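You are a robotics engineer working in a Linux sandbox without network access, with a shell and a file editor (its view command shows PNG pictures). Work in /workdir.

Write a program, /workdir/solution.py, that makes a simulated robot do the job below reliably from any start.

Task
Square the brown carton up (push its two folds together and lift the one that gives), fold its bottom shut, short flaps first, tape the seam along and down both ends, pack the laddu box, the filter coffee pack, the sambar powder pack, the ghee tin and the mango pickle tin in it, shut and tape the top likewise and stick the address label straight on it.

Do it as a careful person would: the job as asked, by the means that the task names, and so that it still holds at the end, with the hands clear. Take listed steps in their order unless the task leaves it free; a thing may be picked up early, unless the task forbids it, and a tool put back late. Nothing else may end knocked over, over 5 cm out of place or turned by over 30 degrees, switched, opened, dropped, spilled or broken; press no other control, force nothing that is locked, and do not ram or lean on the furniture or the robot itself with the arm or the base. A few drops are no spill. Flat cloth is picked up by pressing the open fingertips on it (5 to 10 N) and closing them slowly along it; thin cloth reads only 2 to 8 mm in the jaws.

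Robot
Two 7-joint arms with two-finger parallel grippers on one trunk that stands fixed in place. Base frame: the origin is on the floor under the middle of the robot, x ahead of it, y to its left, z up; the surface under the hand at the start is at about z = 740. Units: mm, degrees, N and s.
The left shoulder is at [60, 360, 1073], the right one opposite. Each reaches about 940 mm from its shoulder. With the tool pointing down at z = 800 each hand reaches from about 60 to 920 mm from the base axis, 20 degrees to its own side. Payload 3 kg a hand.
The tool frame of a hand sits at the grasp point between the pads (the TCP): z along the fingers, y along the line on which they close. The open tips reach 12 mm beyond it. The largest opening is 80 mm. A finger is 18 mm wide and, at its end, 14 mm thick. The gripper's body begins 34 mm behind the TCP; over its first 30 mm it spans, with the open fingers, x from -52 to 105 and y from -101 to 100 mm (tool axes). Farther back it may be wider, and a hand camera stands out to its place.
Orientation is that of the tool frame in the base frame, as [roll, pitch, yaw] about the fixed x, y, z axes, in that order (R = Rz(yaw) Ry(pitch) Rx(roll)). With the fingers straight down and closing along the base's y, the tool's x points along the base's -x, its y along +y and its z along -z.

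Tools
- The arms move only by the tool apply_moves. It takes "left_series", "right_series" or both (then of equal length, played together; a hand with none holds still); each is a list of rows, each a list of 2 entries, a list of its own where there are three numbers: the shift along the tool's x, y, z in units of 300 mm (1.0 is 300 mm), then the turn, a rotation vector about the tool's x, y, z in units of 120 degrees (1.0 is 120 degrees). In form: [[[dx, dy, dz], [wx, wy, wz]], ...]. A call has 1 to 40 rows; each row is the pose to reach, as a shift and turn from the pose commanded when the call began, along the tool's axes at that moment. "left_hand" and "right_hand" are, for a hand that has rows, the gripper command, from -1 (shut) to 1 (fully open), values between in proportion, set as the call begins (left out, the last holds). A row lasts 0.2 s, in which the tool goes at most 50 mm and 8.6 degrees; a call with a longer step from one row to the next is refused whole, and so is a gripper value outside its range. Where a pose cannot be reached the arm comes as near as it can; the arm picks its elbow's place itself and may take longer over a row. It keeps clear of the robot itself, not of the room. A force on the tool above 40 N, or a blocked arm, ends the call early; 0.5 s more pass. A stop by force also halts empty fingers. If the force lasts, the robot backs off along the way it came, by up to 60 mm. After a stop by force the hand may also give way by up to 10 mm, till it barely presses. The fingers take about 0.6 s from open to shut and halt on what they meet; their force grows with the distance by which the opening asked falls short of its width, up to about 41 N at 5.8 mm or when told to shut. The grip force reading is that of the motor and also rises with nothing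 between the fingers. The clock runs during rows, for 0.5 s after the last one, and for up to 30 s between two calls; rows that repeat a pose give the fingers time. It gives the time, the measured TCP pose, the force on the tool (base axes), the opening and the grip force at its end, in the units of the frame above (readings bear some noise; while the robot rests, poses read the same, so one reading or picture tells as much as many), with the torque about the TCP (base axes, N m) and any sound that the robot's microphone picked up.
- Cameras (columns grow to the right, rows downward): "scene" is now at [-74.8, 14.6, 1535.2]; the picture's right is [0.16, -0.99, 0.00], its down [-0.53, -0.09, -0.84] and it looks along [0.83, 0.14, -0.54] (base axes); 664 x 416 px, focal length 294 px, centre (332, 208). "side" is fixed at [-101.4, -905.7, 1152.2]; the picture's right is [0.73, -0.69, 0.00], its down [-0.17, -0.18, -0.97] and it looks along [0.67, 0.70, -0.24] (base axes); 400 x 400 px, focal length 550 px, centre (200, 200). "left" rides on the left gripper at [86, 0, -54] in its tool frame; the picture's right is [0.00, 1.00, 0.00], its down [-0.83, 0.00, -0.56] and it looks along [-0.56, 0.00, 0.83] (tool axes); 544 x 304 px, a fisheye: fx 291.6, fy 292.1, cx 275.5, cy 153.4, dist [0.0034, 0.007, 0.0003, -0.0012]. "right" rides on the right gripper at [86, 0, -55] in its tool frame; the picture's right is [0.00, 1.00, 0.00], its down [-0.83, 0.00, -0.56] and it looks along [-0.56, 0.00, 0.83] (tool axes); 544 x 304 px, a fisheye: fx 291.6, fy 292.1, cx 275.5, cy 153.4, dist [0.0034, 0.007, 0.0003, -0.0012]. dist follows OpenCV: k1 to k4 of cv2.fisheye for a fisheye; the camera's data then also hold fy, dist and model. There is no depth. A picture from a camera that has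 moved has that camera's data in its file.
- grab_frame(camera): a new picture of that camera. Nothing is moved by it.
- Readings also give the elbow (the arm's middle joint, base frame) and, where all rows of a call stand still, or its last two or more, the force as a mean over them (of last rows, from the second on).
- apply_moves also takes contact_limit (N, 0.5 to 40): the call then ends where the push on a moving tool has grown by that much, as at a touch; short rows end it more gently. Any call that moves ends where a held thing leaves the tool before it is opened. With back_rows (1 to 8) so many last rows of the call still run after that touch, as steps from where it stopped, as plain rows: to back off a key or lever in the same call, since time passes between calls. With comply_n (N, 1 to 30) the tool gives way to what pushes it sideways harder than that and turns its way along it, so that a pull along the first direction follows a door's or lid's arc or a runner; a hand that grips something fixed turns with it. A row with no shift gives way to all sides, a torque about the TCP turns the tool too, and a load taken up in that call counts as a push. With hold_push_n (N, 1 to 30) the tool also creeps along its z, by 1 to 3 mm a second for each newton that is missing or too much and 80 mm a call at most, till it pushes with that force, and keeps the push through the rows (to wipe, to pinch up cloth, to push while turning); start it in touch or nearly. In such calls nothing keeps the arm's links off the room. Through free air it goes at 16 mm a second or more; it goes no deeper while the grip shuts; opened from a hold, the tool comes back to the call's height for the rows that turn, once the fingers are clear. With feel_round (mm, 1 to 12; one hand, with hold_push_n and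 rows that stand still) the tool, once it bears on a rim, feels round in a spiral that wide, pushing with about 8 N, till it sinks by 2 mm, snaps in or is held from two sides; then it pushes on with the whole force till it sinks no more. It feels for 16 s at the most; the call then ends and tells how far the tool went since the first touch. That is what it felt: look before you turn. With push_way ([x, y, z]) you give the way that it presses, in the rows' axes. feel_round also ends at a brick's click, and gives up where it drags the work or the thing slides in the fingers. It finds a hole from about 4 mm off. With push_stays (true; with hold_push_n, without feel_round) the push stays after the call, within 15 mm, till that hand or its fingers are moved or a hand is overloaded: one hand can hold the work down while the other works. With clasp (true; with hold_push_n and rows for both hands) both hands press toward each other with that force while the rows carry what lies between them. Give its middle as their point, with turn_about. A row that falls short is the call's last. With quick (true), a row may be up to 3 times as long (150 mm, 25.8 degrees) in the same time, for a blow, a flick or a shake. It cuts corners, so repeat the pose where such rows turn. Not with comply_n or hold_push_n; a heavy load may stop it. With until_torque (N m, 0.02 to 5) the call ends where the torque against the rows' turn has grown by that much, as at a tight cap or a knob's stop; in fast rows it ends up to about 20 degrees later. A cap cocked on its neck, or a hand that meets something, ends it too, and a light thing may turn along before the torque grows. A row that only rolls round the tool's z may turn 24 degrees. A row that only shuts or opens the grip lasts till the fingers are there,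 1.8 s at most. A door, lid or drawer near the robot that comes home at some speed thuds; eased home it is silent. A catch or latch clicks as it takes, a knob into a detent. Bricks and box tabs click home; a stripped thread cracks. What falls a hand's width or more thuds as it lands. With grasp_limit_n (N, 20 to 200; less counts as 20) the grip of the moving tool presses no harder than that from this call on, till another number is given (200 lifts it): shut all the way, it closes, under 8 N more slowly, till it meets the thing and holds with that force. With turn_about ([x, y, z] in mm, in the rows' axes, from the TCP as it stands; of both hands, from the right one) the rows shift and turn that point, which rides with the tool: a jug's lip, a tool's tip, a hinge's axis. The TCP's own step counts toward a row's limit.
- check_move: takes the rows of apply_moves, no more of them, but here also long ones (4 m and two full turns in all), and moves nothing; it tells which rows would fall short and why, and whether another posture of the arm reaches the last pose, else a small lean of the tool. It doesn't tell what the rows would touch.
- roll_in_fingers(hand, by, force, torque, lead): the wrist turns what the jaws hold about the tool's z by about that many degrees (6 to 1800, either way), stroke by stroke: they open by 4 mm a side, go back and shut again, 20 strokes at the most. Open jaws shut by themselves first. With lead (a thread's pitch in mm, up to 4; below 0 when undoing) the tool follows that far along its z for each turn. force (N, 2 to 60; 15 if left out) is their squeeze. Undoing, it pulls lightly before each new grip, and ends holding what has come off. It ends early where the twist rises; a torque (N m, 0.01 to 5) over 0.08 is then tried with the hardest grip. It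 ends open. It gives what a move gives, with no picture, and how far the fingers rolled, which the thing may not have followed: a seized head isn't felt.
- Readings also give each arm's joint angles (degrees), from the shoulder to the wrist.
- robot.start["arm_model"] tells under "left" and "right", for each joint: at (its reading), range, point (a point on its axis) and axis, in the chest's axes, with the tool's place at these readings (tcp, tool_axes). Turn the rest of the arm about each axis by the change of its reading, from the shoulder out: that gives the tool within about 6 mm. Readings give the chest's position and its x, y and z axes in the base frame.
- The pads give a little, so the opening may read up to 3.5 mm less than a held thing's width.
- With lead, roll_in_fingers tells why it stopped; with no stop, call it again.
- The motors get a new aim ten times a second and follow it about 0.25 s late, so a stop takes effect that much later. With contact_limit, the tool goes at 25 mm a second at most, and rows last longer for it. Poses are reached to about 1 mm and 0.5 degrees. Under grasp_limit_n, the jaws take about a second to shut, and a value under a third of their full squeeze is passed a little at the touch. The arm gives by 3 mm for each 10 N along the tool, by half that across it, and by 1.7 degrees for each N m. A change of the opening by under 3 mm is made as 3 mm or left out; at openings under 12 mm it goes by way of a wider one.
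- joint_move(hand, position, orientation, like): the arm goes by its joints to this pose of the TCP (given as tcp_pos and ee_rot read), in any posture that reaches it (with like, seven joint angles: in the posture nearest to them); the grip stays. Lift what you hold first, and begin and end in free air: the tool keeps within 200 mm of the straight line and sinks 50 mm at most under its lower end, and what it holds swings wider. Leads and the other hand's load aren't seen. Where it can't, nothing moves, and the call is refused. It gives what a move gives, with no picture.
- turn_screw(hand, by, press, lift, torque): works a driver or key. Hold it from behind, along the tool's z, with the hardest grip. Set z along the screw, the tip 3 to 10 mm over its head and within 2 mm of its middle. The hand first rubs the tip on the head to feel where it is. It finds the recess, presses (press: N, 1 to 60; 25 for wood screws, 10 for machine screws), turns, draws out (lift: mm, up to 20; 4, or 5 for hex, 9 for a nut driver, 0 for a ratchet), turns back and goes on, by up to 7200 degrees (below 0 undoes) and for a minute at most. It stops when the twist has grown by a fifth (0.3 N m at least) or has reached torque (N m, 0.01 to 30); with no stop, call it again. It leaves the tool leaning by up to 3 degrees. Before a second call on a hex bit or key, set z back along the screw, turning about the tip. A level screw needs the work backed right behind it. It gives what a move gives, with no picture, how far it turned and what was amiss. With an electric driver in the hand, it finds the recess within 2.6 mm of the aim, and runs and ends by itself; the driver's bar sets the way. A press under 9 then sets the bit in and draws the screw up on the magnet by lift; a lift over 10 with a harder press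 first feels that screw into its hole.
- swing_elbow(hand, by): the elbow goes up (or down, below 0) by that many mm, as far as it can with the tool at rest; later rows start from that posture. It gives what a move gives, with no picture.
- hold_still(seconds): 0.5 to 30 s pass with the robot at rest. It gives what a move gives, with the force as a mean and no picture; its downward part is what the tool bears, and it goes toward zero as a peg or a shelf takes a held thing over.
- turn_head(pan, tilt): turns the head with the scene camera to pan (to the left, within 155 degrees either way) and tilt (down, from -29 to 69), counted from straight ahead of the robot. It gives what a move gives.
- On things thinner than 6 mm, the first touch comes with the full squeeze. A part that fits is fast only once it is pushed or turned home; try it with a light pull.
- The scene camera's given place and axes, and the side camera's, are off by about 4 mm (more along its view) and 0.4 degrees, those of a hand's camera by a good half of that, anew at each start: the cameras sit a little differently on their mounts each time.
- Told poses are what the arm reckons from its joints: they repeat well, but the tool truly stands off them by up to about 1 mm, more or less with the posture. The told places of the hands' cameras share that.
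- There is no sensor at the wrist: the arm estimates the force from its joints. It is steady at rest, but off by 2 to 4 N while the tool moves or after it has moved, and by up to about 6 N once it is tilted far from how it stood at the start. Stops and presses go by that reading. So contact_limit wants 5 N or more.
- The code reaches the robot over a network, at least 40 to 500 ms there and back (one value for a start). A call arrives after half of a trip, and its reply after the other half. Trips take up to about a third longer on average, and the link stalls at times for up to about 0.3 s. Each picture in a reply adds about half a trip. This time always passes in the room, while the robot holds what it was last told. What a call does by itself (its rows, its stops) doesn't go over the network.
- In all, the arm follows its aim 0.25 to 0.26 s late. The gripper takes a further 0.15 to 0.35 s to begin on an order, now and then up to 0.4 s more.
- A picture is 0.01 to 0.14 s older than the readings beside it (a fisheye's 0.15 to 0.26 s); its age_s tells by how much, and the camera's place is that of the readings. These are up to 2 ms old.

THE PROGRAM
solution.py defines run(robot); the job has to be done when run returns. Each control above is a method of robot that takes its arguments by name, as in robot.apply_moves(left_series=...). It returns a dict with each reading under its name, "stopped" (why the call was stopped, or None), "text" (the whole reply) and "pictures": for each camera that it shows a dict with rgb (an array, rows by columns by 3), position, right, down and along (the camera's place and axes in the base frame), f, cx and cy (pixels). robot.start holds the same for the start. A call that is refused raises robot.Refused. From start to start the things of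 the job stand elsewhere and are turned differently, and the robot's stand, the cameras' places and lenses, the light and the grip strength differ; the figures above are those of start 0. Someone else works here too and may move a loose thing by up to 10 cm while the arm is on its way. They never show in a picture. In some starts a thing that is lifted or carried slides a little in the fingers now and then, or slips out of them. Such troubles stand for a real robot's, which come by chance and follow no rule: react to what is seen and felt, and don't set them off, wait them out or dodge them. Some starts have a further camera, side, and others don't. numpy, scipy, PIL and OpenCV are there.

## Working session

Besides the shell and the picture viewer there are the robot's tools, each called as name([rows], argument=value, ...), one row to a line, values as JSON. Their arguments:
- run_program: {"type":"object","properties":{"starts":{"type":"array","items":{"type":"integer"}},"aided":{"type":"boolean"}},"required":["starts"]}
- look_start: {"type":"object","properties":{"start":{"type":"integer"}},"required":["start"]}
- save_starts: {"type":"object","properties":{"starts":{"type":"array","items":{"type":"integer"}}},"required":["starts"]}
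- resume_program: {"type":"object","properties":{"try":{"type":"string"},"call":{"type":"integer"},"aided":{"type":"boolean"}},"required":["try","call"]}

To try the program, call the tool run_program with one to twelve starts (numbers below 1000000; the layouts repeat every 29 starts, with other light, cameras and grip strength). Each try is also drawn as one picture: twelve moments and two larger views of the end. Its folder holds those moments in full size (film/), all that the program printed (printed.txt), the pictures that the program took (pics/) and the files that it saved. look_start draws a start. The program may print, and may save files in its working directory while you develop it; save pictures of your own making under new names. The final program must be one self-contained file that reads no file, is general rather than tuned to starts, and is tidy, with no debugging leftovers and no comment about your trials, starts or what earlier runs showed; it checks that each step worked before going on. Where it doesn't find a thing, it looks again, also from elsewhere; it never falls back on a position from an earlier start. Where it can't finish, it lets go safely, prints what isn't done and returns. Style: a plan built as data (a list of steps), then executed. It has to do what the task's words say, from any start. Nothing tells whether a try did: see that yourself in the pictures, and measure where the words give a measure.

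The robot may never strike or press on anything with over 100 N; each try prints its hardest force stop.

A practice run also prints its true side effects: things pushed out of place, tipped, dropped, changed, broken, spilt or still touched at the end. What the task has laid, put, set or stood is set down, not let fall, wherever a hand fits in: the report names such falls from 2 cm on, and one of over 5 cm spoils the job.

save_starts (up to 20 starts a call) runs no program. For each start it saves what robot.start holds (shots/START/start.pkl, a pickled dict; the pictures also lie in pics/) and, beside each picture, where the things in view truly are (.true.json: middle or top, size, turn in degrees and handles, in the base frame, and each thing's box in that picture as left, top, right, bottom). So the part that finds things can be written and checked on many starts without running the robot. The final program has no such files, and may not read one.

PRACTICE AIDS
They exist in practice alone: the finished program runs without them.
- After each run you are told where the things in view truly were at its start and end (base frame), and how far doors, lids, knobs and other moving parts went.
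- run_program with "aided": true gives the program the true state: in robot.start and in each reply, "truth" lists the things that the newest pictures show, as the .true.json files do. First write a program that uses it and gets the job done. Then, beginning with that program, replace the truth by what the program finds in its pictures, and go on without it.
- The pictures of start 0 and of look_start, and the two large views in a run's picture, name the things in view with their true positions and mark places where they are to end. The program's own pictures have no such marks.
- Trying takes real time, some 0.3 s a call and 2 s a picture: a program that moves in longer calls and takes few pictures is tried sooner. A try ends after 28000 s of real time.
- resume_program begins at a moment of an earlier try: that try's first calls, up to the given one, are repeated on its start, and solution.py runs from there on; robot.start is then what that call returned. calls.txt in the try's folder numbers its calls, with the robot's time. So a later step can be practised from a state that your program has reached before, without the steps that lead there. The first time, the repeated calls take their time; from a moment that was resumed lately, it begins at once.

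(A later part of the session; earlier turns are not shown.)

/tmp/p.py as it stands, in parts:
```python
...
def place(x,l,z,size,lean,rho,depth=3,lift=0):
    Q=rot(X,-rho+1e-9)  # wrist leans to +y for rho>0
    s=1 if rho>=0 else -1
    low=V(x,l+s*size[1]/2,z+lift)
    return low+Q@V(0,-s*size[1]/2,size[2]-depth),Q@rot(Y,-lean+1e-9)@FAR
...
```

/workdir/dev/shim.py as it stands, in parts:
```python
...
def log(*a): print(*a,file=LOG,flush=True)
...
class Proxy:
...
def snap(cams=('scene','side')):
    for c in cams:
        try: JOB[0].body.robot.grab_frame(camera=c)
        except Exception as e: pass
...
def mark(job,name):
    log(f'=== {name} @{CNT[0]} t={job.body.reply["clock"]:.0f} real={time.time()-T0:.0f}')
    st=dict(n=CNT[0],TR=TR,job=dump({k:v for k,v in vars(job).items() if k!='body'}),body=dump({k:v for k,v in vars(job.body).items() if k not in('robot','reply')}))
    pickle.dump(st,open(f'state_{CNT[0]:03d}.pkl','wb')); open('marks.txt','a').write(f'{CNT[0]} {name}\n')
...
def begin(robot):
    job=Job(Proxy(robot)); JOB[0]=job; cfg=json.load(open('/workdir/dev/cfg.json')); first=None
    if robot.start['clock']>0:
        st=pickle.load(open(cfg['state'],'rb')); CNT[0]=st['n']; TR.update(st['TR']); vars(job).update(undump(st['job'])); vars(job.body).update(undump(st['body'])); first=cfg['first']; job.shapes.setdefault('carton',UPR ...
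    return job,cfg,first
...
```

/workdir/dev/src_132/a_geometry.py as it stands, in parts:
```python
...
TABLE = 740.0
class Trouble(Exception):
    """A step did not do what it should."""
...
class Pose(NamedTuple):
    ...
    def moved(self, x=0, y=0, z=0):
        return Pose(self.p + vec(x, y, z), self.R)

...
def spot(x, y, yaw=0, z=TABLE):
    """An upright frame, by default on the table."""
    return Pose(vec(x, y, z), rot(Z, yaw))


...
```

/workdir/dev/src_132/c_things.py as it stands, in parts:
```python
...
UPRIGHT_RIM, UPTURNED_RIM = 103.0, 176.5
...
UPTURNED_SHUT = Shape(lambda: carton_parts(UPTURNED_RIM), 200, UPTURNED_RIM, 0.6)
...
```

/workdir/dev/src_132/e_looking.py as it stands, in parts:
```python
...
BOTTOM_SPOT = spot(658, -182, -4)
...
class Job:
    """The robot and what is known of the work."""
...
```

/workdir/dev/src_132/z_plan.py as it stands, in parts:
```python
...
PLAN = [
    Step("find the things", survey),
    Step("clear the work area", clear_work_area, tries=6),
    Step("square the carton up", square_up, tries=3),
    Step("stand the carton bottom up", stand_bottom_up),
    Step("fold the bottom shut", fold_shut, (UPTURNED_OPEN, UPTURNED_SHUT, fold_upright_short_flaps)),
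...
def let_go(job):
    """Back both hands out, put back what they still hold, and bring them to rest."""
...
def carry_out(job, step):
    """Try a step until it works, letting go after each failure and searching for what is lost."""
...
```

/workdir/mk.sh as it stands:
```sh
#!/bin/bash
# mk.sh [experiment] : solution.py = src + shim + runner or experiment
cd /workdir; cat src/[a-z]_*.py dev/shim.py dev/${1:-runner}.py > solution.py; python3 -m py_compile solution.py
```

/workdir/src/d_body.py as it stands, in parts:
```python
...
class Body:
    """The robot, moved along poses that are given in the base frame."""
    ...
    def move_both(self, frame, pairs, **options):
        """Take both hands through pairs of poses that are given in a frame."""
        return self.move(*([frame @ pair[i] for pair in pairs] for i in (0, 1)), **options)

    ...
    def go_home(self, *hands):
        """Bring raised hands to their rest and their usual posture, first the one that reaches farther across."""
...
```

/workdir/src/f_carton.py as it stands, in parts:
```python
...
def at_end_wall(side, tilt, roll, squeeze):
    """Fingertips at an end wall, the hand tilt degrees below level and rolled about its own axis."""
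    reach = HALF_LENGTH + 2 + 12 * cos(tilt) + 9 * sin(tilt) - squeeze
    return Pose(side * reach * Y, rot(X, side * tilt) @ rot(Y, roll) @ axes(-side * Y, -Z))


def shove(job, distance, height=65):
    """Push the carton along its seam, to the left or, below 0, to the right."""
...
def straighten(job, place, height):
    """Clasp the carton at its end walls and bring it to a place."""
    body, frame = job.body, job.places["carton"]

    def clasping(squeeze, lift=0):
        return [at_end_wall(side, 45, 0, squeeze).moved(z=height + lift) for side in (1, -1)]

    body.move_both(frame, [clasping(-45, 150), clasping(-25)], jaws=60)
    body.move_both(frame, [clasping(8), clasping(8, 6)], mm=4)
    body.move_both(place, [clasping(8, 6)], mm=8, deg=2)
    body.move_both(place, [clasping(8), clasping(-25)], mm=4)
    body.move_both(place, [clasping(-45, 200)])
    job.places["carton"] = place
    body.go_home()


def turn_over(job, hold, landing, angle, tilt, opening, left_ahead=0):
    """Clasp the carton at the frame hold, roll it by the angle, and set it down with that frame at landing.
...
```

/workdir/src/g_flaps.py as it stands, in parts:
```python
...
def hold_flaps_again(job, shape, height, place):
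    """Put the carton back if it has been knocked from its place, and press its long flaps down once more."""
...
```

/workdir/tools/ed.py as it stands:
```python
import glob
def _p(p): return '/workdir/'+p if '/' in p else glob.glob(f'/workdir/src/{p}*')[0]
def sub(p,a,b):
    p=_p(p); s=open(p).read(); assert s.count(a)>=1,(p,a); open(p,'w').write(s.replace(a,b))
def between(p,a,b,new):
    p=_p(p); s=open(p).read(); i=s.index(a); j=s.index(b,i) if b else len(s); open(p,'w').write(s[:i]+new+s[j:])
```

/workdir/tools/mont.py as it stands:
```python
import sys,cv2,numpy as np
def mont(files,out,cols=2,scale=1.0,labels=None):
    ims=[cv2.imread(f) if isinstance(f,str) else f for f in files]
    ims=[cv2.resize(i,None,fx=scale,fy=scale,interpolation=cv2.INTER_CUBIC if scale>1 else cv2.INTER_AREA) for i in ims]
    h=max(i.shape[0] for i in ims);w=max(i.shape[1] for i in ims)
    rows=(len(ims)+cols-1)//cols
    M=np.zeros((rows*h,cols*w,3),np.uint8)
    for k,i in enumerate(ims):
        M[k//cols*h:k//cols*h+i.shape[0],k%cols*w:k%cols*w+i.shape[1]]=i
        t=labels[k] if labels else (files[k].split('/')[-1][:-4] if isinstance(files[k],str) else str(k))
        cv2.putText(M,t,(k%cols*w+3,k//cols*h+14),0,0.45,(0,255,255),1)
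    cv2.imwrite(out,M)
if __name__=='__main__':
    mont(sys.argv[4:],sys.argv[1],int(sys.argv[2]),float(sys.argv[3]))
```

```bash
cd /workdir; grep -v "^#[0-9]* J" runs/133_start1421/log.txt | cut -c1-150 | grep -n "see\|!!\|RESULT\|tape\|F\[" | cut -c1-150 | head -90
```

```text
7:   see UPTURNED_SHUT [656,-175] -3.9  m0.84 s1.00 err[-1.4 -3.8] 0.1 
10:   see GUN_ON_EDGE [825,-551] 147.6 [-20] m0.89 s1.00 err[ 347.3 -366.6] -28.4 
17:   see UPTURNED_SHUT [656,-176] -3.5  m0.82 s1.00 err[-1.1 -4.3] 0.5 
20:   see TAPE_GUN [902,-444] 132.7  m0.93 s1.00  
24:#36 R[738,-491,810] e[3,2,0]/0 F[5,4,10] | C[581,-166,866]-4 bbf=53 red[770,-509,769]132 
28:   see UPTURNED_SHUT [656,-175] -3.9  m0.84 s1.00 err[-1.5 -3.8] 0.1 
31:   see TAPE_GUN [804,-525] 132.5  m0.94 s1.00  
35:#52 R[648,-450,810] F[6,-2,11] | C[581,-166,866]-4 bbf=53 red[681,-470,769]132 
39:   see UPTURNED_SHUT [656,-174] -4.0  m0.85 s1.00 err[-1.5 -3.1] -0.0 
42:   see TAPE_GUN [714,-484] 132.5  m0.94 s1.00  
46:#68 R[698,-531,1071] F[2,1,-5] | C[581,-166,866]-4 bbf=53 fbf=53 red[659,-515,938]132t73 
47:#69 R[698,-531,1072] F[1,0,-5] | C[581,-166,866]-4 bbf=53 fbf=53 red[691,-512,933]166t93 
48:#70 R[774,-552,1042] F[0,3,-5] | C[581,-166,866]-4 bbf=53 fbf=53 red[813,-544,898]-15t74 
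56:   see UPTURNED_SHUT [656,-175] -3.7  m0.83 s1.00 err[-1.3 -4.2] 0.3 
58:#85 L[661,-124,933] e[2,2,11]/0 F[0,3,16] | C[582,-166,866]-4 lw=88 
59:#86 (lF[0,2,16]) R[618,-237,1118] | C[582,-166,866]-4 lw=88 
60:   see UPTURNED_SHUT [656,-173] -4.1  m0.99 s0.71 err[-2.2 -1.3] -0.1 
61:#88 (lF[-1,3,17]) R[731,-535,972] | C[582,-166,866]-4 lw=88 
62:   see TAPE_GUN [757,-550] -16.3  m0.88 s1.00  
63:#90 (lF[-1,3,17]) R[746,-547,805] w49.9 | C[582,-166,866]-4 lw=88 
64:#91 (lF[-1,3,17]) R[746,-546,774] | C[582,-166,866]-4 lw=88 
65:#92 (lF[-1,3,17]) R[766,-552,770] | C[582,-166,866]-4 lw=88 red[800,-544,769]-17 
66:#93 (lF[-1,4,17]) R[766,-552,770] w21.8 g37 | C[582,-166,866]-4 lw=88 
67:#95 (lF[-1,3,18]) R[766,-552,794] F[0,1,-7] w21.8 | C[582,-166,866]-4 lw=88 red[799,-544,793]-16 
69:!! Trouble in 'tape the bottom': the arm stopped: stopped in row 10 (right hand): the held thing left the tool; the commanded pose is now the measu
71:#98 L[662,-124,938] F[-1,1,8] w80.0 | C[582,-166,866]-4 bbf=82 fbf=82 lw=88 
77:   see UPTURNED_SHUT [658,-176] -3.6  m0.84 s1.00 err[-0.9 -4.4] 0.4 
80:   see TAPE_GUN [717,-498] 28.7  m0.87 s1.00  
84:#118 R[697,-532,1072] F[-2,0,-5] | C[582,-166,866]-4 bbf=53 fbf=53 red[721,-500,939]29t72 
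85:#119 R[697,-532,1072] F[1,-1,-5] | C[582,-166,866]-4 bbf=53 fbf=53 red[682,-518,934]-165t92 
86:#120 R[775,-539,1042] F[-1,2,-5] | C[582,-166,866]-4 bbf=53 fbf=53 red[806,-515,900]11t73 
94:   see UPTURNED_SHUT [657,-175] -3.8  m0.85 s1.00 err[-1.1 -3.4] 0.2 
96:#135 L[662,-123,933] e[2,2,11]/0 F[-3,3,16] | C[582,-166,866]-4 lw=88 
97:#136 (lF[-2,2,16]) R[619,-236,1118] | C[582,-166,866]-4 lw=88 
98:   see UPTURNED_SHUT [657,-173] -4.0  m0.99 s0.72 err[-1.7 -1.8] 0.0 
99:#138 (lF[-3,0,16]) R[726,-541,972] | C[582,-166,866]-4 lw=88 
100:   see TAPE_GUN [757,-543] 10.9  m0.88 s1.00  
101:#140 (lF[-3,2,17]) R[746,-545,804] w49.9 | C[582,-166,866]-4 lw=88 
102:#141 (lF[-2,1,16]) R[745,-544,774] | C[582,-166,866]-4 lw=88 
103:#142 (lF[-3,2,16]) R[766,-541,769] | C[582,-166,866]-4 lw=88 red[792,-518,769]11 
104:#143 (lF[-2,1,16]) R[766,-541,769] F[-2,2,3] w21.8 g37 | C[582,-166,866]-4 lw=88 
105:#145 (lF[-3,1,16]) R[765,-541,793] F[0,2,-4] w21.8 | C[582,-166,866]-4 lw=88 red[791,-518,793]11 
106:#146 (lF[-2,2,14]) R[720,-470,945] F[1,3,-6] w21.8 | C[582,-166,866]-4 lw=88 red[702,-478,916]141t74 
107:#147 (lF[-1,2,14]) R[646,-331,1046] F[1,3,-5] w21.8 | C[582,-166,866]-4 lw=88 red[645,-350,1017]-96t90 
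108:#149 (lF[-2,2,14]) R[648,-310,1046] e[1,-3,0]/2 F[0,-5,-7] w22.2 | C[582,-166,866]-4 lw=88 red[646,-331,1018]-97t90  heard: rip
109:#150 (lF[-2,2,14]) R[648,-310,1066] e[1,-3,-1]/2 F[-2,-2,-8] w22.2 | C[583,-166,866]-4 lw=88 red[647,-331,1037]-97t90  heard: rip
110:#151 (lF[-2,1,14]) R[652,-251,1105] e[0,0,4]/0 F[-1,0,8] w21.8 | C[582,-166,866]-4 lw=88 red[650,-271,1076]-95t90  heard: rrrip
111:#152 L[660,-120,956] (rF[-2,1,10]) | C[582,-166,866]-4 lw=88 
112:#153 L[600,479,1150] (rF[-1,2,10]) | C[582,-166,866]-4 lw=88 
115:#156 R[677,118,989] F[0,3,-6] w21.8 | C[582,-167,866]-4 lw=88 red[675,83,997]-94t90 
116:#157 L[661,-109,951] w0.0 g22 R[677,117,988] F[1,3,-5] w21.8 g37 | C[582,-167,866]-4 lw=88 
117:#158 L[663,-109,931] e[1,0,8]/0 F[-4,2,13] R[677,117,989] F[0,3,-5] w21.8 | C[583,-168,866]-4 lw=88 
118:#159 (lF[-2,-1,12]) R[675,104,989] e[-1,4,1]/1 F[1,12,-5] w21.8 | C[583,-170,866]-3 lw=88 red[672,69,997]-94t90  heard: rip
119:#160 (lF[-2,-2,12]) R[674,103,969] e[-2,4,1]/1 F[1,13,-4] w21.8 | C[583,-170,866]-3 lw=88 red[671,69,977]-94t90  heard: rip
120:#161 (lF[-2,-1,12]) R[677,118,950] F[1,1,-6] w22.2 | C[583,-171,867]-3 lw=88 red[674,84,958]-94t90  heard: rip
122:#163 R[672,38,1047] F[1,2,-7] w21.8 | C[582,-169,866]-3 lw=88 red[670,18,1018]-99t90  heard: snap
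123:#164 R[670,21,1137] F[0,3,-7] w21.8 | C[582,-169,866]-3 lw=88 red[669,1,1108]-100t90 
124:#166 R[719,-470,808] F[-1,0,-4] w21.8 | C[582,-169,866]-3  red[749,-452,805]2t6 
125:#167 R[745,-545,789] F[0,2,-4] w21.8 | C[582,-169,866]-3  red[772,-522,789]11t1 
130:   see UPTURNED_SHUT [657,-178] -3.8  m0.94 s1.00 err[-1.9 -5.1] -0.8 
133:   tape [32 37 37 39 37 41 42 40 40 37 43 47 47 52 54 51 49 43 42 37 33 35 34 34 34 33 33]
134:   tape [80 79 83 82 80 81 85]
135:   tape [117 105 104 110 102 106 106]
136:   RESULT True [0,0,0]
```

resume_program(try="132_start1421", call=188, aided=true)

```text
start 1421: the program ran to its end; ended at 682 s after 78 calls; force stops 0; side effects: none; picture: runs/134_start1421/film.png
truly, at the start (base frame, mm): brown carton middle [691.0, -83.0, 742.0], turned -103.0 degrees; laddu box middle [623.0, 234.0, 757.0], turned 3.0 degrees; brown carton inside top [648.0, -74.0, 818.0], turned -103.0 degrees; filter coffee pack middle [640.0, 134.0, 758.0], turned -11.0 degrees; sambar powder pack middle [863.0, 215.0, 755.0], turned 23.0 degrees; ghee tin middle [741.0, 135.0, 760.0], turned -68.0 degrees; mango pickle tin middle [884.0, 97.0, 760.0], turned -103.0 degrees; address label middle [912.0, -229.0, 815.0], turned -107.0 degrees; brown carton back bottom flap middle [572.0, -210.0, 751.0], turned to 0.0 degrees (shut 90.0, open 0.0); brown carton right bottom flap middle [568.0, -245.0, 744.0], turned to -0.0 degrees (shut 90.0, open 0.0); brown carton back wall middle [659.0, -230.0, 751.0], turned to 178.0 degrees (shut 90.0, open 0.0); brown carton right wall middle [651.0, -264.0, 744.0], turned to 2.0 degrees (shut 90.0, open 0.0); brown carton front bottom flap middle [605.0, -64.0, 742.0], turned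 to 0.0 degrees (shut 90.0, open 0.0); brown carton left bottom flap middle [616.0, -31.0, 748.0], turned to 0.0 degrees (shut 90.0, open 0.0); brown carton back top flap middle [745.0, -249.0, 751.0], turned to 0.0 degrees (shut 90.0, open 0.0); brown carton right top flap middle [734.0, -283.0, 744.0], turned to -0.0 degrees (shut 90.0, open 0.0)
truly, at the end (base frame, mm): brown carton middle [490.0, -169.0, 861.0], turned -94.0 degrees; laddu box middle [623.0, 234.0, 757.0], turned 3.0 degrees; brown carton inside top [565.0, -174.0, 909.0], turned -94.0 degrees; filter coffee pack middle [640.0, 134.0, 758.0], turned -11.0 degrees; sambar powder pack middle [863.0, 215.0, 755.0], turned 23.0 degrees; ghee tin middle [741.0, 135.0, 760.0], turned -68.0 degrees; mango pickle tin middle [775.0, 225.0, 760.0], turned -96.0 degrees; address label middle [912.0, -229.0, 815.0], turned -107.0 degrees; brown carton right bottom flap middle [561.0, -250.0, 911.0], turned to 89.9 degrees (shut 90.0, open 0.0); brown carton back bottom flap middle [603.0, -180.0, 916.0], turned to 90.2 degrees (shut 90.0, open 0.0); brown carton right wall middle [560.0, -288.0, 864.0], turned to 88.4 degrees (shut 90.0, open 0.0); brown carton front bottom flap middle [526.0, -172.0, 913.0], turned to 89.6 degrees (shut 90.0, open 0.0); brown carton back wall middle [643.0, -183.0, 867.0], turned to 91.6 degrees (shut 90.0, open 0.0); brown carton left bottom flap middle [569.0, -102.0, 911.0], turned to 89.9 degrees (shut 90.0, open 0.0); brown carton left wall middle [574.0, -64.0, 864.0], turned to 88.4 degrees (shut 90.0, open 0.0); brown carton right top flap middle [562.0, -287.0, 779.0], turned to 1.0 degrees (shut 90.0, open 0.0)
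truly, parts that move: brown carton back bottom flap turns from 90 (shut) to 0 (open) degrees: 0 at the start, 0 to 90.3 on the way, 90.2 at the end; brown carton right bottom flap turns from 90 (shut) to 0 (open) degrees: -0 at the start, -0 to 90 on the way, 89.9 at the end; brown carton back wall turns from 90 (shut) to 0 (open) degrees: 178 at the start, 91.3 to 178 on the way, 91.6 at the end; brown carton right wall turns from 90 (shut) to 0 (open) degrees: 2 at the start, 2 to 88.6 on the way, 88.4 at the end; brown carton front bottom flap turns from 90 (shut) to 0 (open) degrees: 0 at the start, 0 to 89.6 on the way, 89.6 at the end; brown carton left bottom flap turns from 90 (shut) to 0 (open) degrees: 0 at the start, 0 to 90 on the way, 89.9 at the end; brown carton back top flap turns from 90 (shut) to 0 (open) degrees: 0 at the start, 0 to 0.9 on the way, 0.5 at the end; brown carton right top flap turns from 90 (shut) to 0 (open) degrees: -0 at the start, -0 to 1.3 on the way, 1 at the end
```

```bash
cd /workdir; grep -v "^#[0-9]* J" runs/134_start1421/log.txt | cut -c1-170 | head -40; tail -5 runs/134_start1421/log.txt | cut -c1-150
```

```text
#1 L[600,480,1150] w80.0 | C[537,-109,866]-29 bbf=53 fbf=53 
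#2 L[600,480,1150] | C[537,-109,866]-29 bbf=53 fbf=53 
#3 R[652,-514,1019] w76.0 | C[537,-109,866]-29 bbf=53 fbf=53 
#4 R[652,-514,1050] | C[537,-109,866]-29 bbf=53 fbf=53 
#9 L[600,130,1150] w80.0 R[600,-340,1150] w80.0 | C[537,-109,866]-29 bbf=53 fbf=53 lw=88 
#12 L[602,-36,1106] R[602,-294,1106] | C[537,-109,866]-29 bbf=53 fbf=53 lw=88 
   see UPTURNED_SHUT [601,-149] -29.9  m0.80 s0.94 err[-1.6 -4.5] -0.9 MOVED 42
#15 L[562,-21,1107] R[563,-278,1106] | C[537,-109,866]-29 bbf=53 fbf=53 lw=88 
   see UPTURNED_SHUT [602,-149] -29.6  m0.81 s1.00 err[-0.4 -3.3] -0.6 
#18 L[678,-15,855] w60.1 R[526,-283,855] w60.1 | C[537,-109,866]-29 fbf=53 lw=88 
#19 L[667,-37,861] e[5,7,1]/1 F[6,13,-1] R[540,-260,861] e[-2,-6,0]/0 F[-8,-9,-3] | C[538,-111,866]-28 fbf=53 lbf=88 rbf=88 
#20 L[669,-55,860] e[2,7,0]/1 F[0,13,-3] R[649,-310,862] e[0,-7,1]/0 F[-3,-10,-2] | C[490,-169,861]-3t88 lbf=88 rbf=88 
#21 L[668,-28,854] R[647,-336,856] | C[490,-169,861]-3t88 lbf=88 rbf=88 
#22 L[670,-8,1054] R[646,-355,1055] | C[490,-169,861]-3t88 bbf=52 fbf=53 lbf=88 rbf=88 
#25 L[620,-52,1106] R[620,-310,1107] | C[490,-169,861]-3t88 bbf=52 fbf=53 lbf=88 rbf=88 
   see UPTURNED_SHUT [562,-176] -3.4  m0.75 s0.72 err[-4.5 -3.7] -0.4 MOVED 96
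#28 L[525,-48,1106] R[525,-306,1106] | C[490,-169,861]-3t88 bbf=52 fbf=53 lbf=88 rbf=88 
   see UPTURNED_SHUT [564,-177] -3.0  m0.80 s1.00 err[-2.4 -4.6] -0.0 
#31 L[567,-125,1010] w80.0 R[600,-339,1150] w80.0 | C[490,-169,861]-3t88 bbf=52 fbf=53 lbf=88 rbf=88 
#32 L[568,-126,931] e[1,1,9]/1 F[-4,4,15] | C[491,-170,862]-3t88 fbf=87 
#33 (lF[-2,3,14]) R[526,-238,1118] | C[492,-171,862]-3t88 fbf=88 
   see UPTURNED_SHUT [568,-175] -4.6  m0.97 s0.70 err[-0.9 -0.1] -1.6 
#35 (lF[-1,2,14]) R[732,-528,972] | C[492,-171,862]-3t88 fbf=88 
   see TAPE_GUN [759,-543] -14.5  m0.88 s1.00  
#37 (lF[-1,1,13]) R[748,-539,804] w49.9 | C[492,-171,862]-3t88 fbf=88 
#38 (lF[-1,2,14]) R[747,-539,775] | C[492,-171,862]-3t88 fbf=88 
#39 (lF[-2,2,14]) R[767,-545,770] | C[492,-171,862]-3t88 fbf=88 red[801,-535,769]-15 
#40 (lF[-2,2,14]) R[767,-544,769] w21.8 g37 | C[492,-171,862]-3t88 fbf=88 
#42 (lF[-2,2,14]) R[766,-545,794] F[0,1,-5] w21.8 | C[492,-171,862]-3t88 fbf=88 red[799,-536,794]-15 
#43 (lF[-2,2,15]) R[720,-470,946] F[0,1,-6] w21.8 | C[492,-171,862]-3t88 fbf=88 red[703,-479,918]141t74 
#44 (lF[-2,1,14]) R[555,-332,1046] F[0,2,-7] w21.8 | C[492,-171,862]-3t88 fbf=88 red[553,-352,1018]-102t89 
#46 (lF[-2,3,14]) R[557,-311,1046] e[-1,-3,0]/2 F[0,-4,-5] w22.2 | C[492,-170,862]-3t88 fbf=88 red[555,-332,1019]-97t90  heard: rip
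#47 (lF[-2,3,14]) R[557,-310,1066] e[0,-2,-1]/2 F[-1,-2,-8] w22.2 | C[492,-170,862]-3t88 fbf=88 lw=88 red[555,-332,1039]-97t90  heard: rip
#48 (lF[-1,1,12]) R[561,-253,1103] w21.8 | C[492,-170,862]-3t88  red[559,-273,1074]-99t90  heard: rrip
#49 L[572,-122,956] | C[492,-170,861]-3t88  
#50 L[599,480,1150] | C[492,-170,861]-3t88 lw=88 
#51 R[580,-28,1074] w21.8 | C[492,-169,862]-3t88 lw=88 red[577,-61,1065]-95t90  heard: rrrrrrip
#52 R[584,28,1072] w21.8 | C[492,-169,862]-3t88 lw=88 red[581,-5,1063]-95t90  heard: rrip
#53 R[591,115,987] F[1,4,-5] w21.8 | C[491,-169,861]-3t88 lw=88 red[588,82,996]-95t90 
#54 L[573,-112,951] w0.0 g20 R[591,115,988] F[1,4,-6] w21.8 g37 | C[491,-169,861]-3t88 lw=88 
#76 L[599,130,1151] R[600,-341,1150] | C[490,-169,861]-4t88 lw=88 
   tape [78 77 75 73 73 75 71 74 73 72 70 68 69 65 53 54 57 54 56 58 55 53 52 53 51 51 51]
   tape [62 69 72 73 72 75 75]
   tape [85 92 86 83 84 86 86]
   RESULT True [0,0,0]
```

```bash
cd /workdir; cat > /tmp/e.py <<'E'
exec(open('/workdir/tools/ed.py').read())
sub('f_carton','''    body.move_both(frame, [clasping(8), clasping(8, 6)], mm=4)
    body.move_both(place, [clasping(8, 6)], mm=8, deg=2)
    body.move_both(place, [clasping(8), clasping(-25)], mm=4)
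''','''    body.move_both(frame, [clasping(10)], mm=4)
    body.move_both(frame, [clasping(10, 20)], mm=5)
    body.move_both(place, [clasping(10, 20)], mm=8, deg=2)
    body.move_both(place, [clasping(10), clasping(-25)], mm=4)
''')
E
python3 /tmp/e.py; cat > dev/exp2.py <<'E'
def run(robot):
    job=Job(Proxy(robot)); JOB[0]=job; body=job.body
    job.places.update({'carton':spot(602,-149,-29),'address label':spot(912,-229,-17)})
    let_go(job); hold_flaps_again(job,UPTURNED_SHUT,UPTURNED_RIM,BOTTOM_SPOT); snap()
E
cat >> dev/exp2.py <<'E'
_mb=Body.move_both
def mb(s,*a,**k):
    r=_mb(s,*a,**k); snap(('side',)); return r
Body.move_both=mb
E
./mk.sh exp2
```

```text
(no output)
```

resume_program(try="132_start1421", call=188, aided=true)

```text
start 1421: the program ran to its end; ended at 541 s after 33 calls; force stops 0; side effects: parcel back bottom is still touched; parcel front bottom is still touched; picture: runs/135_start1421/film.png
truly, at the start (base frame, mm): brown carton middle [691.0, -83.0, 742.0], turned -103.0 degrees; laddu box middle [623.0, 234.0, 757.0], turned 3.0 degrees; brown carton inside top [648.0, -74.0, 818.0], turned -103.0 degrees; filter coffee pack middle [640.0, 134.0, 758.0], turned -11.0 degrees; sambar powder pack middle [863.0, 215.0, 755.0], turned 23.0 degrees; ghee tin middle [741.0, 135.0, 760.0], turned -68.0 degrees; mango pickle tin middle [884.0, 97.0, 760.0], turned -103.0 degrees; address label middle [912.0, -229.0, 815.0], turned -107.0 degrees; brown carton back bottom flap middle [572.0, -210.0, 751.0], turned to 0.0 degrees (shut 90.0, open 0.0); brown carton right bottom flap middle [568.0, -245.0, 744.0], turned to -0.0 degrees (shut 90.0, open 0.0); brown carton back wall middle [659.0, -230.0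, 751.0], turned to 178.0 degrees (shut 90.0, open 0.0); brown carton right wall middle [651.0, -264.0, 744.0], turned to 2.0 degrees (shut 90.0, open 0.0); brown carton front bottom flap middle [605.0, -64.0, 742.0], turned to 0.0 degrees (shut 90.0, open 0.0); brown carton left bottom flap middle [616.0, -31.0, 748.0], turned to 0.0 degrees (shut 90.0, open 0.0); brown carton back top flap middle [745.0, -249.0, 751.0], turned to 0.0 degrees (shut 90.0, open 0.0); brown carton right top flap middle [734.0, -283.0, 744.0], turned to -0.0 degrees (shut 90.0, open 0.0)
truly, at the end (base frame, mm): brown carton middle [487.0, -170.0, 861.0], turned -94.0 degrees; laddu box middle [623.0, 234.0, 757.0], turned 3.0 degrees; brown carton inside top [562.0, -175.0, 909.0], turned -94.0 degrees; filter coffee pack middle [640.0, 134.0, 758.0], turned -11.0 degrees; sambar powder pack middle [863.0, 215.0, 755.0], turned 23.0 degrees; ghee tin middle [741.0, 135.0, 760.0], turned -68.0 degrees; mango pickle tin middle [775.0, 225.0, 760.0], turned -96.0 degrees; address label middle [912.0, -229.0, 815.0], turned -107.0 degrees; brown carton left bottom flap middle [567.0, -102.0, 911.0], turned to 89.7 degrees (shut 90.0, open 0.0); brown carton front bottom flap middle [523.0, -172.0, 915.0], turned to 87.3 degrees (shut 90.0, open 0.0); brown carton back bottom flap middle [600.0, -178.0, 916.0], turned to 90.0 degrees (shut 90.0, open 0.0); brown carton left wall middle [571.0, -64.0, 864.0], turned to 89.8 degrees (shut 90.0, open 0.0); brown carton back wall middle [640.0, -181.0, 866.0], turned to 90.2 degrees (shut 90.0, open 0.0); brown carton right bottom flap middle [557.0, -249.0, 911.0], turned to 89.7 degrees (shut 90.0, open 0.0); brown carton left top flap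 middle [574.0, -64.0, 779.0], turned to -0.4 degrees (shut 90.0, open 0.0); brown carton right wall middle [556.0, -287.0, 864.0], turned to 89.8 degrees (shut 90.0, open 0.0)
truly, parts that move: brown carton back bottom flap turns from 90 (shut) to 0 (open) degrees: 0 at the start, 0 to 90 on the way, 90 at the end; brown carton right bottom flap turns from 90 (shut) to 0 (open) degrees: -0 at the start, -0 to 89.7 on the way, 89.7 at the end; brown carton back wall turns from 90 (shut) to 0 (open) degrees: 178 at the start, 90.2 to 178 on the way, 90.2 at the end; brown carton right wall turns from 90 (shut) to 0 (open) degrees: 2 at the start, 2 to 89.8 on the way, 89.8 at the end; brown carton front bottom flap turns from 90 (shut) to 0 (open) degrees: 0 at the start, 0 to 87.3 on the way, 87.3 at the end; brown carton left bottom flap turns from 90 (shut) to 0 (open) degrees: 0 at the start, 0 to 89.7 on the way, 89.7 at the end; brown carton back top flap turns from 90 (shut) to 0 (open) degrees: 0 at the start, 0 to 0.3 on the way, 0.3 at the end; brown carton right top flap turns from 90 (shut) to 0 (open) degrees: -0 at the start, -0 to 1.3 on the way, 1.2 at the end
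```

```bash
cd /workdir; grep -v "^#[0-9]* J" runs/135_start1421/log.txt | cut -c1-170 | tail -n +5 | head -40; ls runs/135_start1421/p*side.png
```

```text
#7 L[564,-19,1106] R[565,-278,1106] | C[537,-109,866]-29 bbf=53 fbf=53 lw=88 
   see UPTURNED_SHUT [602,-148] -29.6  m0.82 s1.00 err[-0.8 -2.8] -0.6 
#10 L[678,-15,856] w60.1 R[526,-282,855] w60.8 | C[537,-109,866]-29 fbf=53 lw=88 
#12 L[668,-36,857] e[7,9,2]/0 F[7,16,-2] R[540,-259,854] e[-3,-8,0]/1 F[-10,-14,-2] | C[537,-110,866]-29 fbf=53 lbf=87 rbf=87 
#14 L[667,-36,876] e[6,9,1]/0 F[8,15,-2] R[541,-260,874] e[-3,-8,-1]/1 F[-9,-13,-4] | C[537,-110,867]-29 fbf=53 lbf=87 rbf=87 
#16 L[669,-55,876] e[3,9,1]/1 F[0,16,-2] R[650,-310,876] e[0,-10,1]/1 F[-4,-14,-3] | C[485,-168,861]-4t88 bbf=52 lbf=87 rbf=87 
#18 L[669,-28,855] R[647,-336,855] | C[486,-169,861]-4t88 lbf=87 rbf=87 
#20 L[671,-9,1055] R[646,-356,1054] | C[486,-169,861]-4t88 bbf=52 fbf=52 lbf=87 rbf=87 
#24 L[620,-52,1106] R[620,-310,1106] | C[486,-169,861]-4t88 bbf=52 fbf=52 lbf=87 rbf=87 
   see UPTURNED_SHUT [558,-175] -4.4  m0.74 s0.70 err[-5.1 -1. ] -0.4 MOVED 101
#27 L[520,-46,1106] R[520,-304,1107] | C[486,-169,861]-4t88 bbf=52 fbf=52 lbf=87 rbf=87 
   see UPTURNED_SHUT [560,-176] -4.1  m0.80 s1.00 err[-3.1 -1.9] -0.1 
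#30 L[564,-124,1011] w80.0 R[600,-340,1150] w80.0 | C[486,-169,861]-4t88 bbf=52 fbf=52 lbf=87 rbf=87 
#31 L[565,-124,931] e[2,2,9]/1 F[-3,4,16] | C[487,-170,861]-4t88 fbf=87 
runs/135_start1421/p011_side.png
runs/135_start1421/p013_side.png
runs/135_start1421/p015_side.png
runs/135_start1421/p017_side.png
runs/135_start1421/p019_side.png
runs/135_start1421/p021_side.png
runs/135_start1421/p033_side.png
```

```bash
cd /workdir; R=runs/135_start1421; python3 tools/mont.py v/a.png 3 1.2 $R/p013_side.png $R/p015_side.png $R/p017_side.png; ls $R/pics | tail -30 | tr '\n' ' '
```

```text
240_left.json 240_left.png 241_right.json 241_right.png 244_side.json 244_side.png 246_side.json 246_side.png 248_side.json 248_side.png 250_side.json 250_side.png 252_side.json 252_side.png 254_side.json 254_side.png 259_left.json 259_left.png 260_right.json 260_right.png 262_left.json 262_left.png 263_right.json 263_right.png 266_scene.json 266_scene.png 267_side.json 267_side.png 
```

View /workdir/v/a.png

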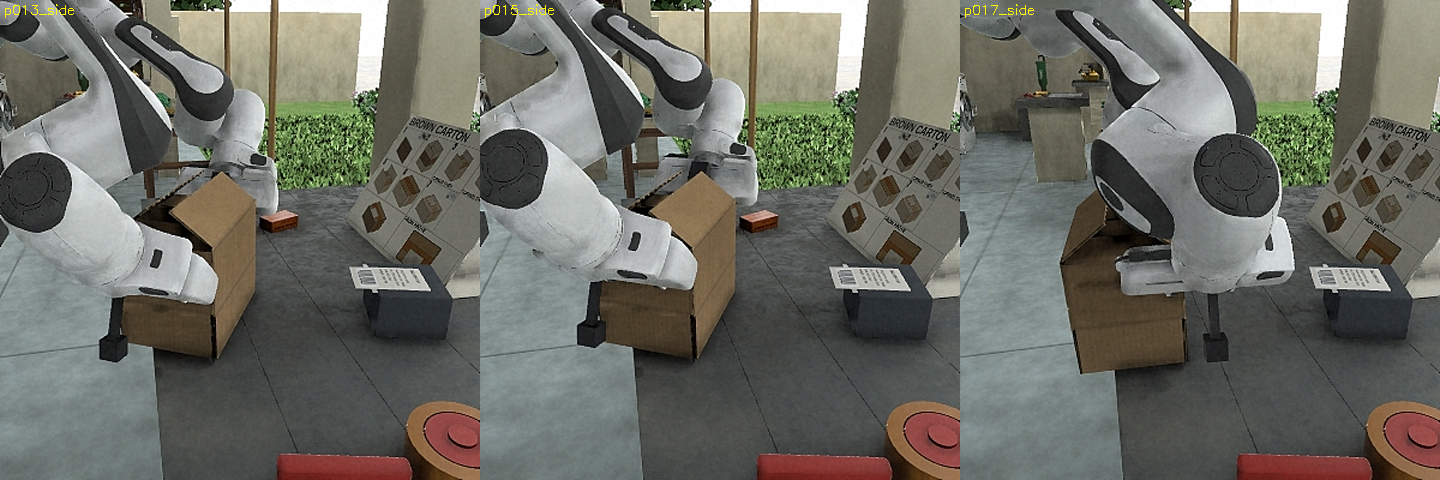

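```bash
cd /workdir; cat > /tmp/e.py <<'E'
exec(open('/workdir/tools/ed.py').read())
between('f_carton','def straighten(','def turn_over(','''def straighten(job, place, height):
    """Clasp the carton at its end walls, as level as the hands' cameras allow, and bring it to a place."""
    body, frame = job.body, job.places["carton"]

    def clasping(squeeze, lift=0, tilt=np.interp(height, (65, 105), (45, 7))):
        return [at_end_wall(side, tilt, 0, squeeze).moved(z=height + lift) for side in (1, -1)]

    body.move_both(frame, [clasping(-50, 190, 50), clasping(-25, 70), clasping(-14)], jaws=40, mm=25)
    body.move_both(frame, [clasping(10)], mm=4)
    body.move_both(frame, [clasping(10, 12)], mm=4)
    body.move_both(place, [clasping(10, 12)], mm=8, deg=2)
    body.move_both(place, [clasping(10), clasping(-15)], mm=3)
    body.move_both(place, [clasping(-25, 70), clasping(-50, 220, 50)])
    job.places["carton"] = place
    body.go_home()


''')
E
python3 /tmp/e.py; ./mk.sh exp2
```

```text
(no output)
```

resume_program(try="132_start1421", call=188, aided=true)

```text
start 1421: the program ran to its end; ended at 536 s after 30 calls; force stops 0; side effects: parcel back bottom is still touched; parcel front bottom is still touched; picture: runs/136_start1421/film.png
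truly, at the start (base frame, mm): brown carton middle [691.0, -83.0, 742.0], turned -103.0 degrees; laddu box middle [623.0, 234.0, 757.0], turned 3.0 degrees; brown carton inside top [648.0, -74.0, 818.0], turned -103.0 degrees; filter coffee pack middle [640.0, 134.0, 758.0], turned -11.0 degrees; sambar powder pack middle [863.0, 215.0, 755.0], turned 23.0 degrees; ghee tin middle [741.0, 135.0, 760.0], turned -68.0 degrees; mango pickle tin middle [884.0, 97.0, 760.0], turned -103.0 degrees; address label middle [912.0, -229.0, 815.0], turned -107.0 degrees; brown carton back bottom flap middle [572.0, -210.0, 751.0], turned to 0.0 degrees (shut 90.0, open 0.0); brown carton right bottom flap middle [568.0, -245.0, 744.0], turned to -0.0 degrees (shut 90.0, open 0.0); brown carton back wall middle [659.0, -230.0, 751.0], turned to 178.0 degrees (shut 90.0, open 0.0); brown carton right wall middle [651.0, -264.0, 744.0], turned to 2.0 degrees (shut 90.0, open 0.0); brown carton front bottom flap middle [605.0, -64.0, 742.0], turned to 0.0 degrees (shut 90.0, open 0.0); brown carton left bottom flap middle [616.0, -31.0, 748.0], turned to 0.0 degrees (shut 90.0, open 0.0); brown carton back top flap middle [745.0, -249.0, 751.0], turned to 0.0 degrees (shut 90.0, open 0.0); brown carton right top flap middle [734.0, -283.0, 744.0], turned to -0.0 degrees (shut 90.0, open 0.0)
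truly, at the end (base frame, mm): brown carton middle [583.0, -177.0, 866.0], turned -94.0 degrees; laddu box middle [623.0, 234.0, 757.0], turned 3.0 degrees; brown carton inside top [659.0, -182.0, 911.0], turned -94.0 degrees; filter coffee pack middle [640.0, 134.0, 758.0], turned -11.0 degrees; sambar powder pack middle [863.0, 215.0, 755.0], turned 23.0 degrees; ghee tin middle [741.0, 135.0, 760.0], turned -68.0 degrees; mango pickle tin middle [775.0, 225.0, 760.0], turned -96.0 degrees; address label middle [912.0, -229.0, 815.0], turned -107.0 degrees; brown carton left bottom flap middle [664.0, -109.0, 913.0], turned to 89.9 degrees (shut 90.0, open 0.0); brown carton back bottom flap middle [698.0, -185.0, 917.0], turned to 89.7 degrees (shut 90.0, open 0.0); brown carton front bottom flap middle [621.0, -180.0, 917.0], turned to 90.2 degrees (shut 90.0, open 0.0); brown carton left wall middle [667.0, -71.0, 866.0], turned to 89.9 degrees (shut 90.0, open 0.0); brown carton back wall middle [736.0, -187.0, 866.0], turned to 90.1 degrees (shut 90.0, open 0.0); brown carton right bottom flap middle [655.0, -256.0, 913.0], turned to 89.9 degrees (shut 90.0, open 0.0); brown carton left top flap middle [667.0, -71.0, 782.0], turned to 0.0 degrees (shut 90.0, open 0.0); brown carton right wall middle [652.0, -294.0, 866.0], turned to 89.9 degrees (shut 90.0, open 0.0)
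truly, parts that move: brown carton back bottom flap turns from 90 (shut) to 0 (open) degrees: 0 at the start, 0 to 89.7 on the way, 89.7 at the end; brown carton right bottom flap turns from 90 (shut) to 0 (open) degrees: -0 at the start, -0 to 89.9 on the way, 89.9 at the end; brown carton back wall turns from 90 (shut) to 0 (open) degrees: 178 at the start, 90 to 178 on the way, 90.1 at the end; brown carton right wall turns from 90 (shut) to 0 (open) degrees: 2 at the start, 2 to 90 on the way, 89.9 at the end; brown carton front bottom flap turns from 90 (shut) to 0 (open) degrees: 0 at the start, 0 to 90.2 on the way, 90.2 at the end; brown carton left bottom flap turns from 90 (shut) to 0 (open) degrees: 0 at the start, 0 to 89.9 on the way, 89.9 at the end; brown carton back top flap turns from 90 (shut) to 0 (open) degrees: 0 at the start, 0 to 0.2 on the way, 0.2 at the end; brown carton right top flap turns from 90 (shut) to 0 (open) degrees: -0 at the start, -0 to 1.3 on the way, 1.3 at the end
```

```bash
cd /workdir; grep -v "^#[0-9]* J" runs/136_start1421/log.txt | cut -c1-170 | tail -n +5 | head -40
```

```text
#7 L[564,-19,1106] R[565,-278,1106] | C[537,-109,866]-29 bbf=53 fbf=53 lw=88 
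   see UPTURNED_SHUT [602,-149] -29.5  m0.82 s1.00 err[-0.8 -3.1] -0.5 
#10 L[672,-26,855] w40.2 R[533,-271,855] F[-1,2,-4] w41.0 | C[537,-109,866]-29 fbf=53 lw=88 
#12 L[666,-37,855] e[6,10,0]/0 F[8,16,-1] R[541,-258,855] e[-3,-8,0]/0 F[-11,-14,-2] | C[537,-111,866]-29 fbf=52 lbf=87 rbf=87 
#14 L[666,-37,866] e[6,10,0]/0 F[7,16,-4] R[541,-258,866] e[-3,-7,-1]/0 F[-9,-11,-7] | C[537,-110,877]-29 fbf=52 lbf=87 rbf=87 
#16 L[670,-55,866] e[4,10,-1]/0 F[-1,18,-3] R[650,-308,867] e[0,-9,0]/0 F[-3,-14,-4] | C[584,-176,878]-4 bbf=51 lbf=87 rbf=87 
#18 L[668,-40,855] R[647,-324,855] F[0,3,-4] | C[582,-177,866]-4 fbf=52 lbf=87 rbf=87 
#20 L[670,-4,1074] R[646,-360,1075] | C[582,-177,866]-4 bbf=51 fbf=52 lbf=87 rbf=87 
#24 L[620,-53,1106] R[620,-311,1107] | C[582,-177,866]-4 bbf=51 fbf=52 lbf=87 rbf=87 
   see UPTURNED_SHUT [658,-183] -3.8  m0.80 s1.00 err[-0.9 -0.9] 0.2 
#27 L[662,-130,1011] w80.0 R[600,-340,1150] w80.0 | C[582,-177,866]-4 bbf=51 fbf=52 lbf=87 rbf=87 
#28 L[663,-130,933] e[2,3,11]/0 F[-1,5,17] | C[583,-177,866]-4  
```

```bash
cd /workdir; cat > dev/exp3.py <<'E'
def run(robot):
    global roll_on_wall
    job,cfg,first=begin(robot); body=job.body
    _row=roll_on_wall; fails=[UPTURNED_RIM,UPRIGHT_RIM]
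    def roll_on_wall(body,rim,side,*a):
        if side>0 and fails and abs(rim.p[2]-TABLE-fails[0])<3:
            fails.pop(0); raise Trouble('TEST left wall')
        return _row(body,rim,side,*a)
    for step in PLAN:
        mark(job,step.name)
        if step.name=='tape the top':
            let_go(job); f=job.places['carton']; s=1 if job.places['address label'].p[1]<-280 else -1
            job.places['carton']=f@spot(95*s,0,0,0); shove(job,55); body.go_home(); job.places['carton']=f; log('   KNOCKED')
        try:
            if not carry_out(job,step): log('FAIL',step.name); snap(); return
        except Exception as e:
            log('FAIL',traceback.format_exc(limit=-4)); snap(); return
    mark(job,'end'); snap()
E
./mk.sh exp3
```

```text
(no output)
```

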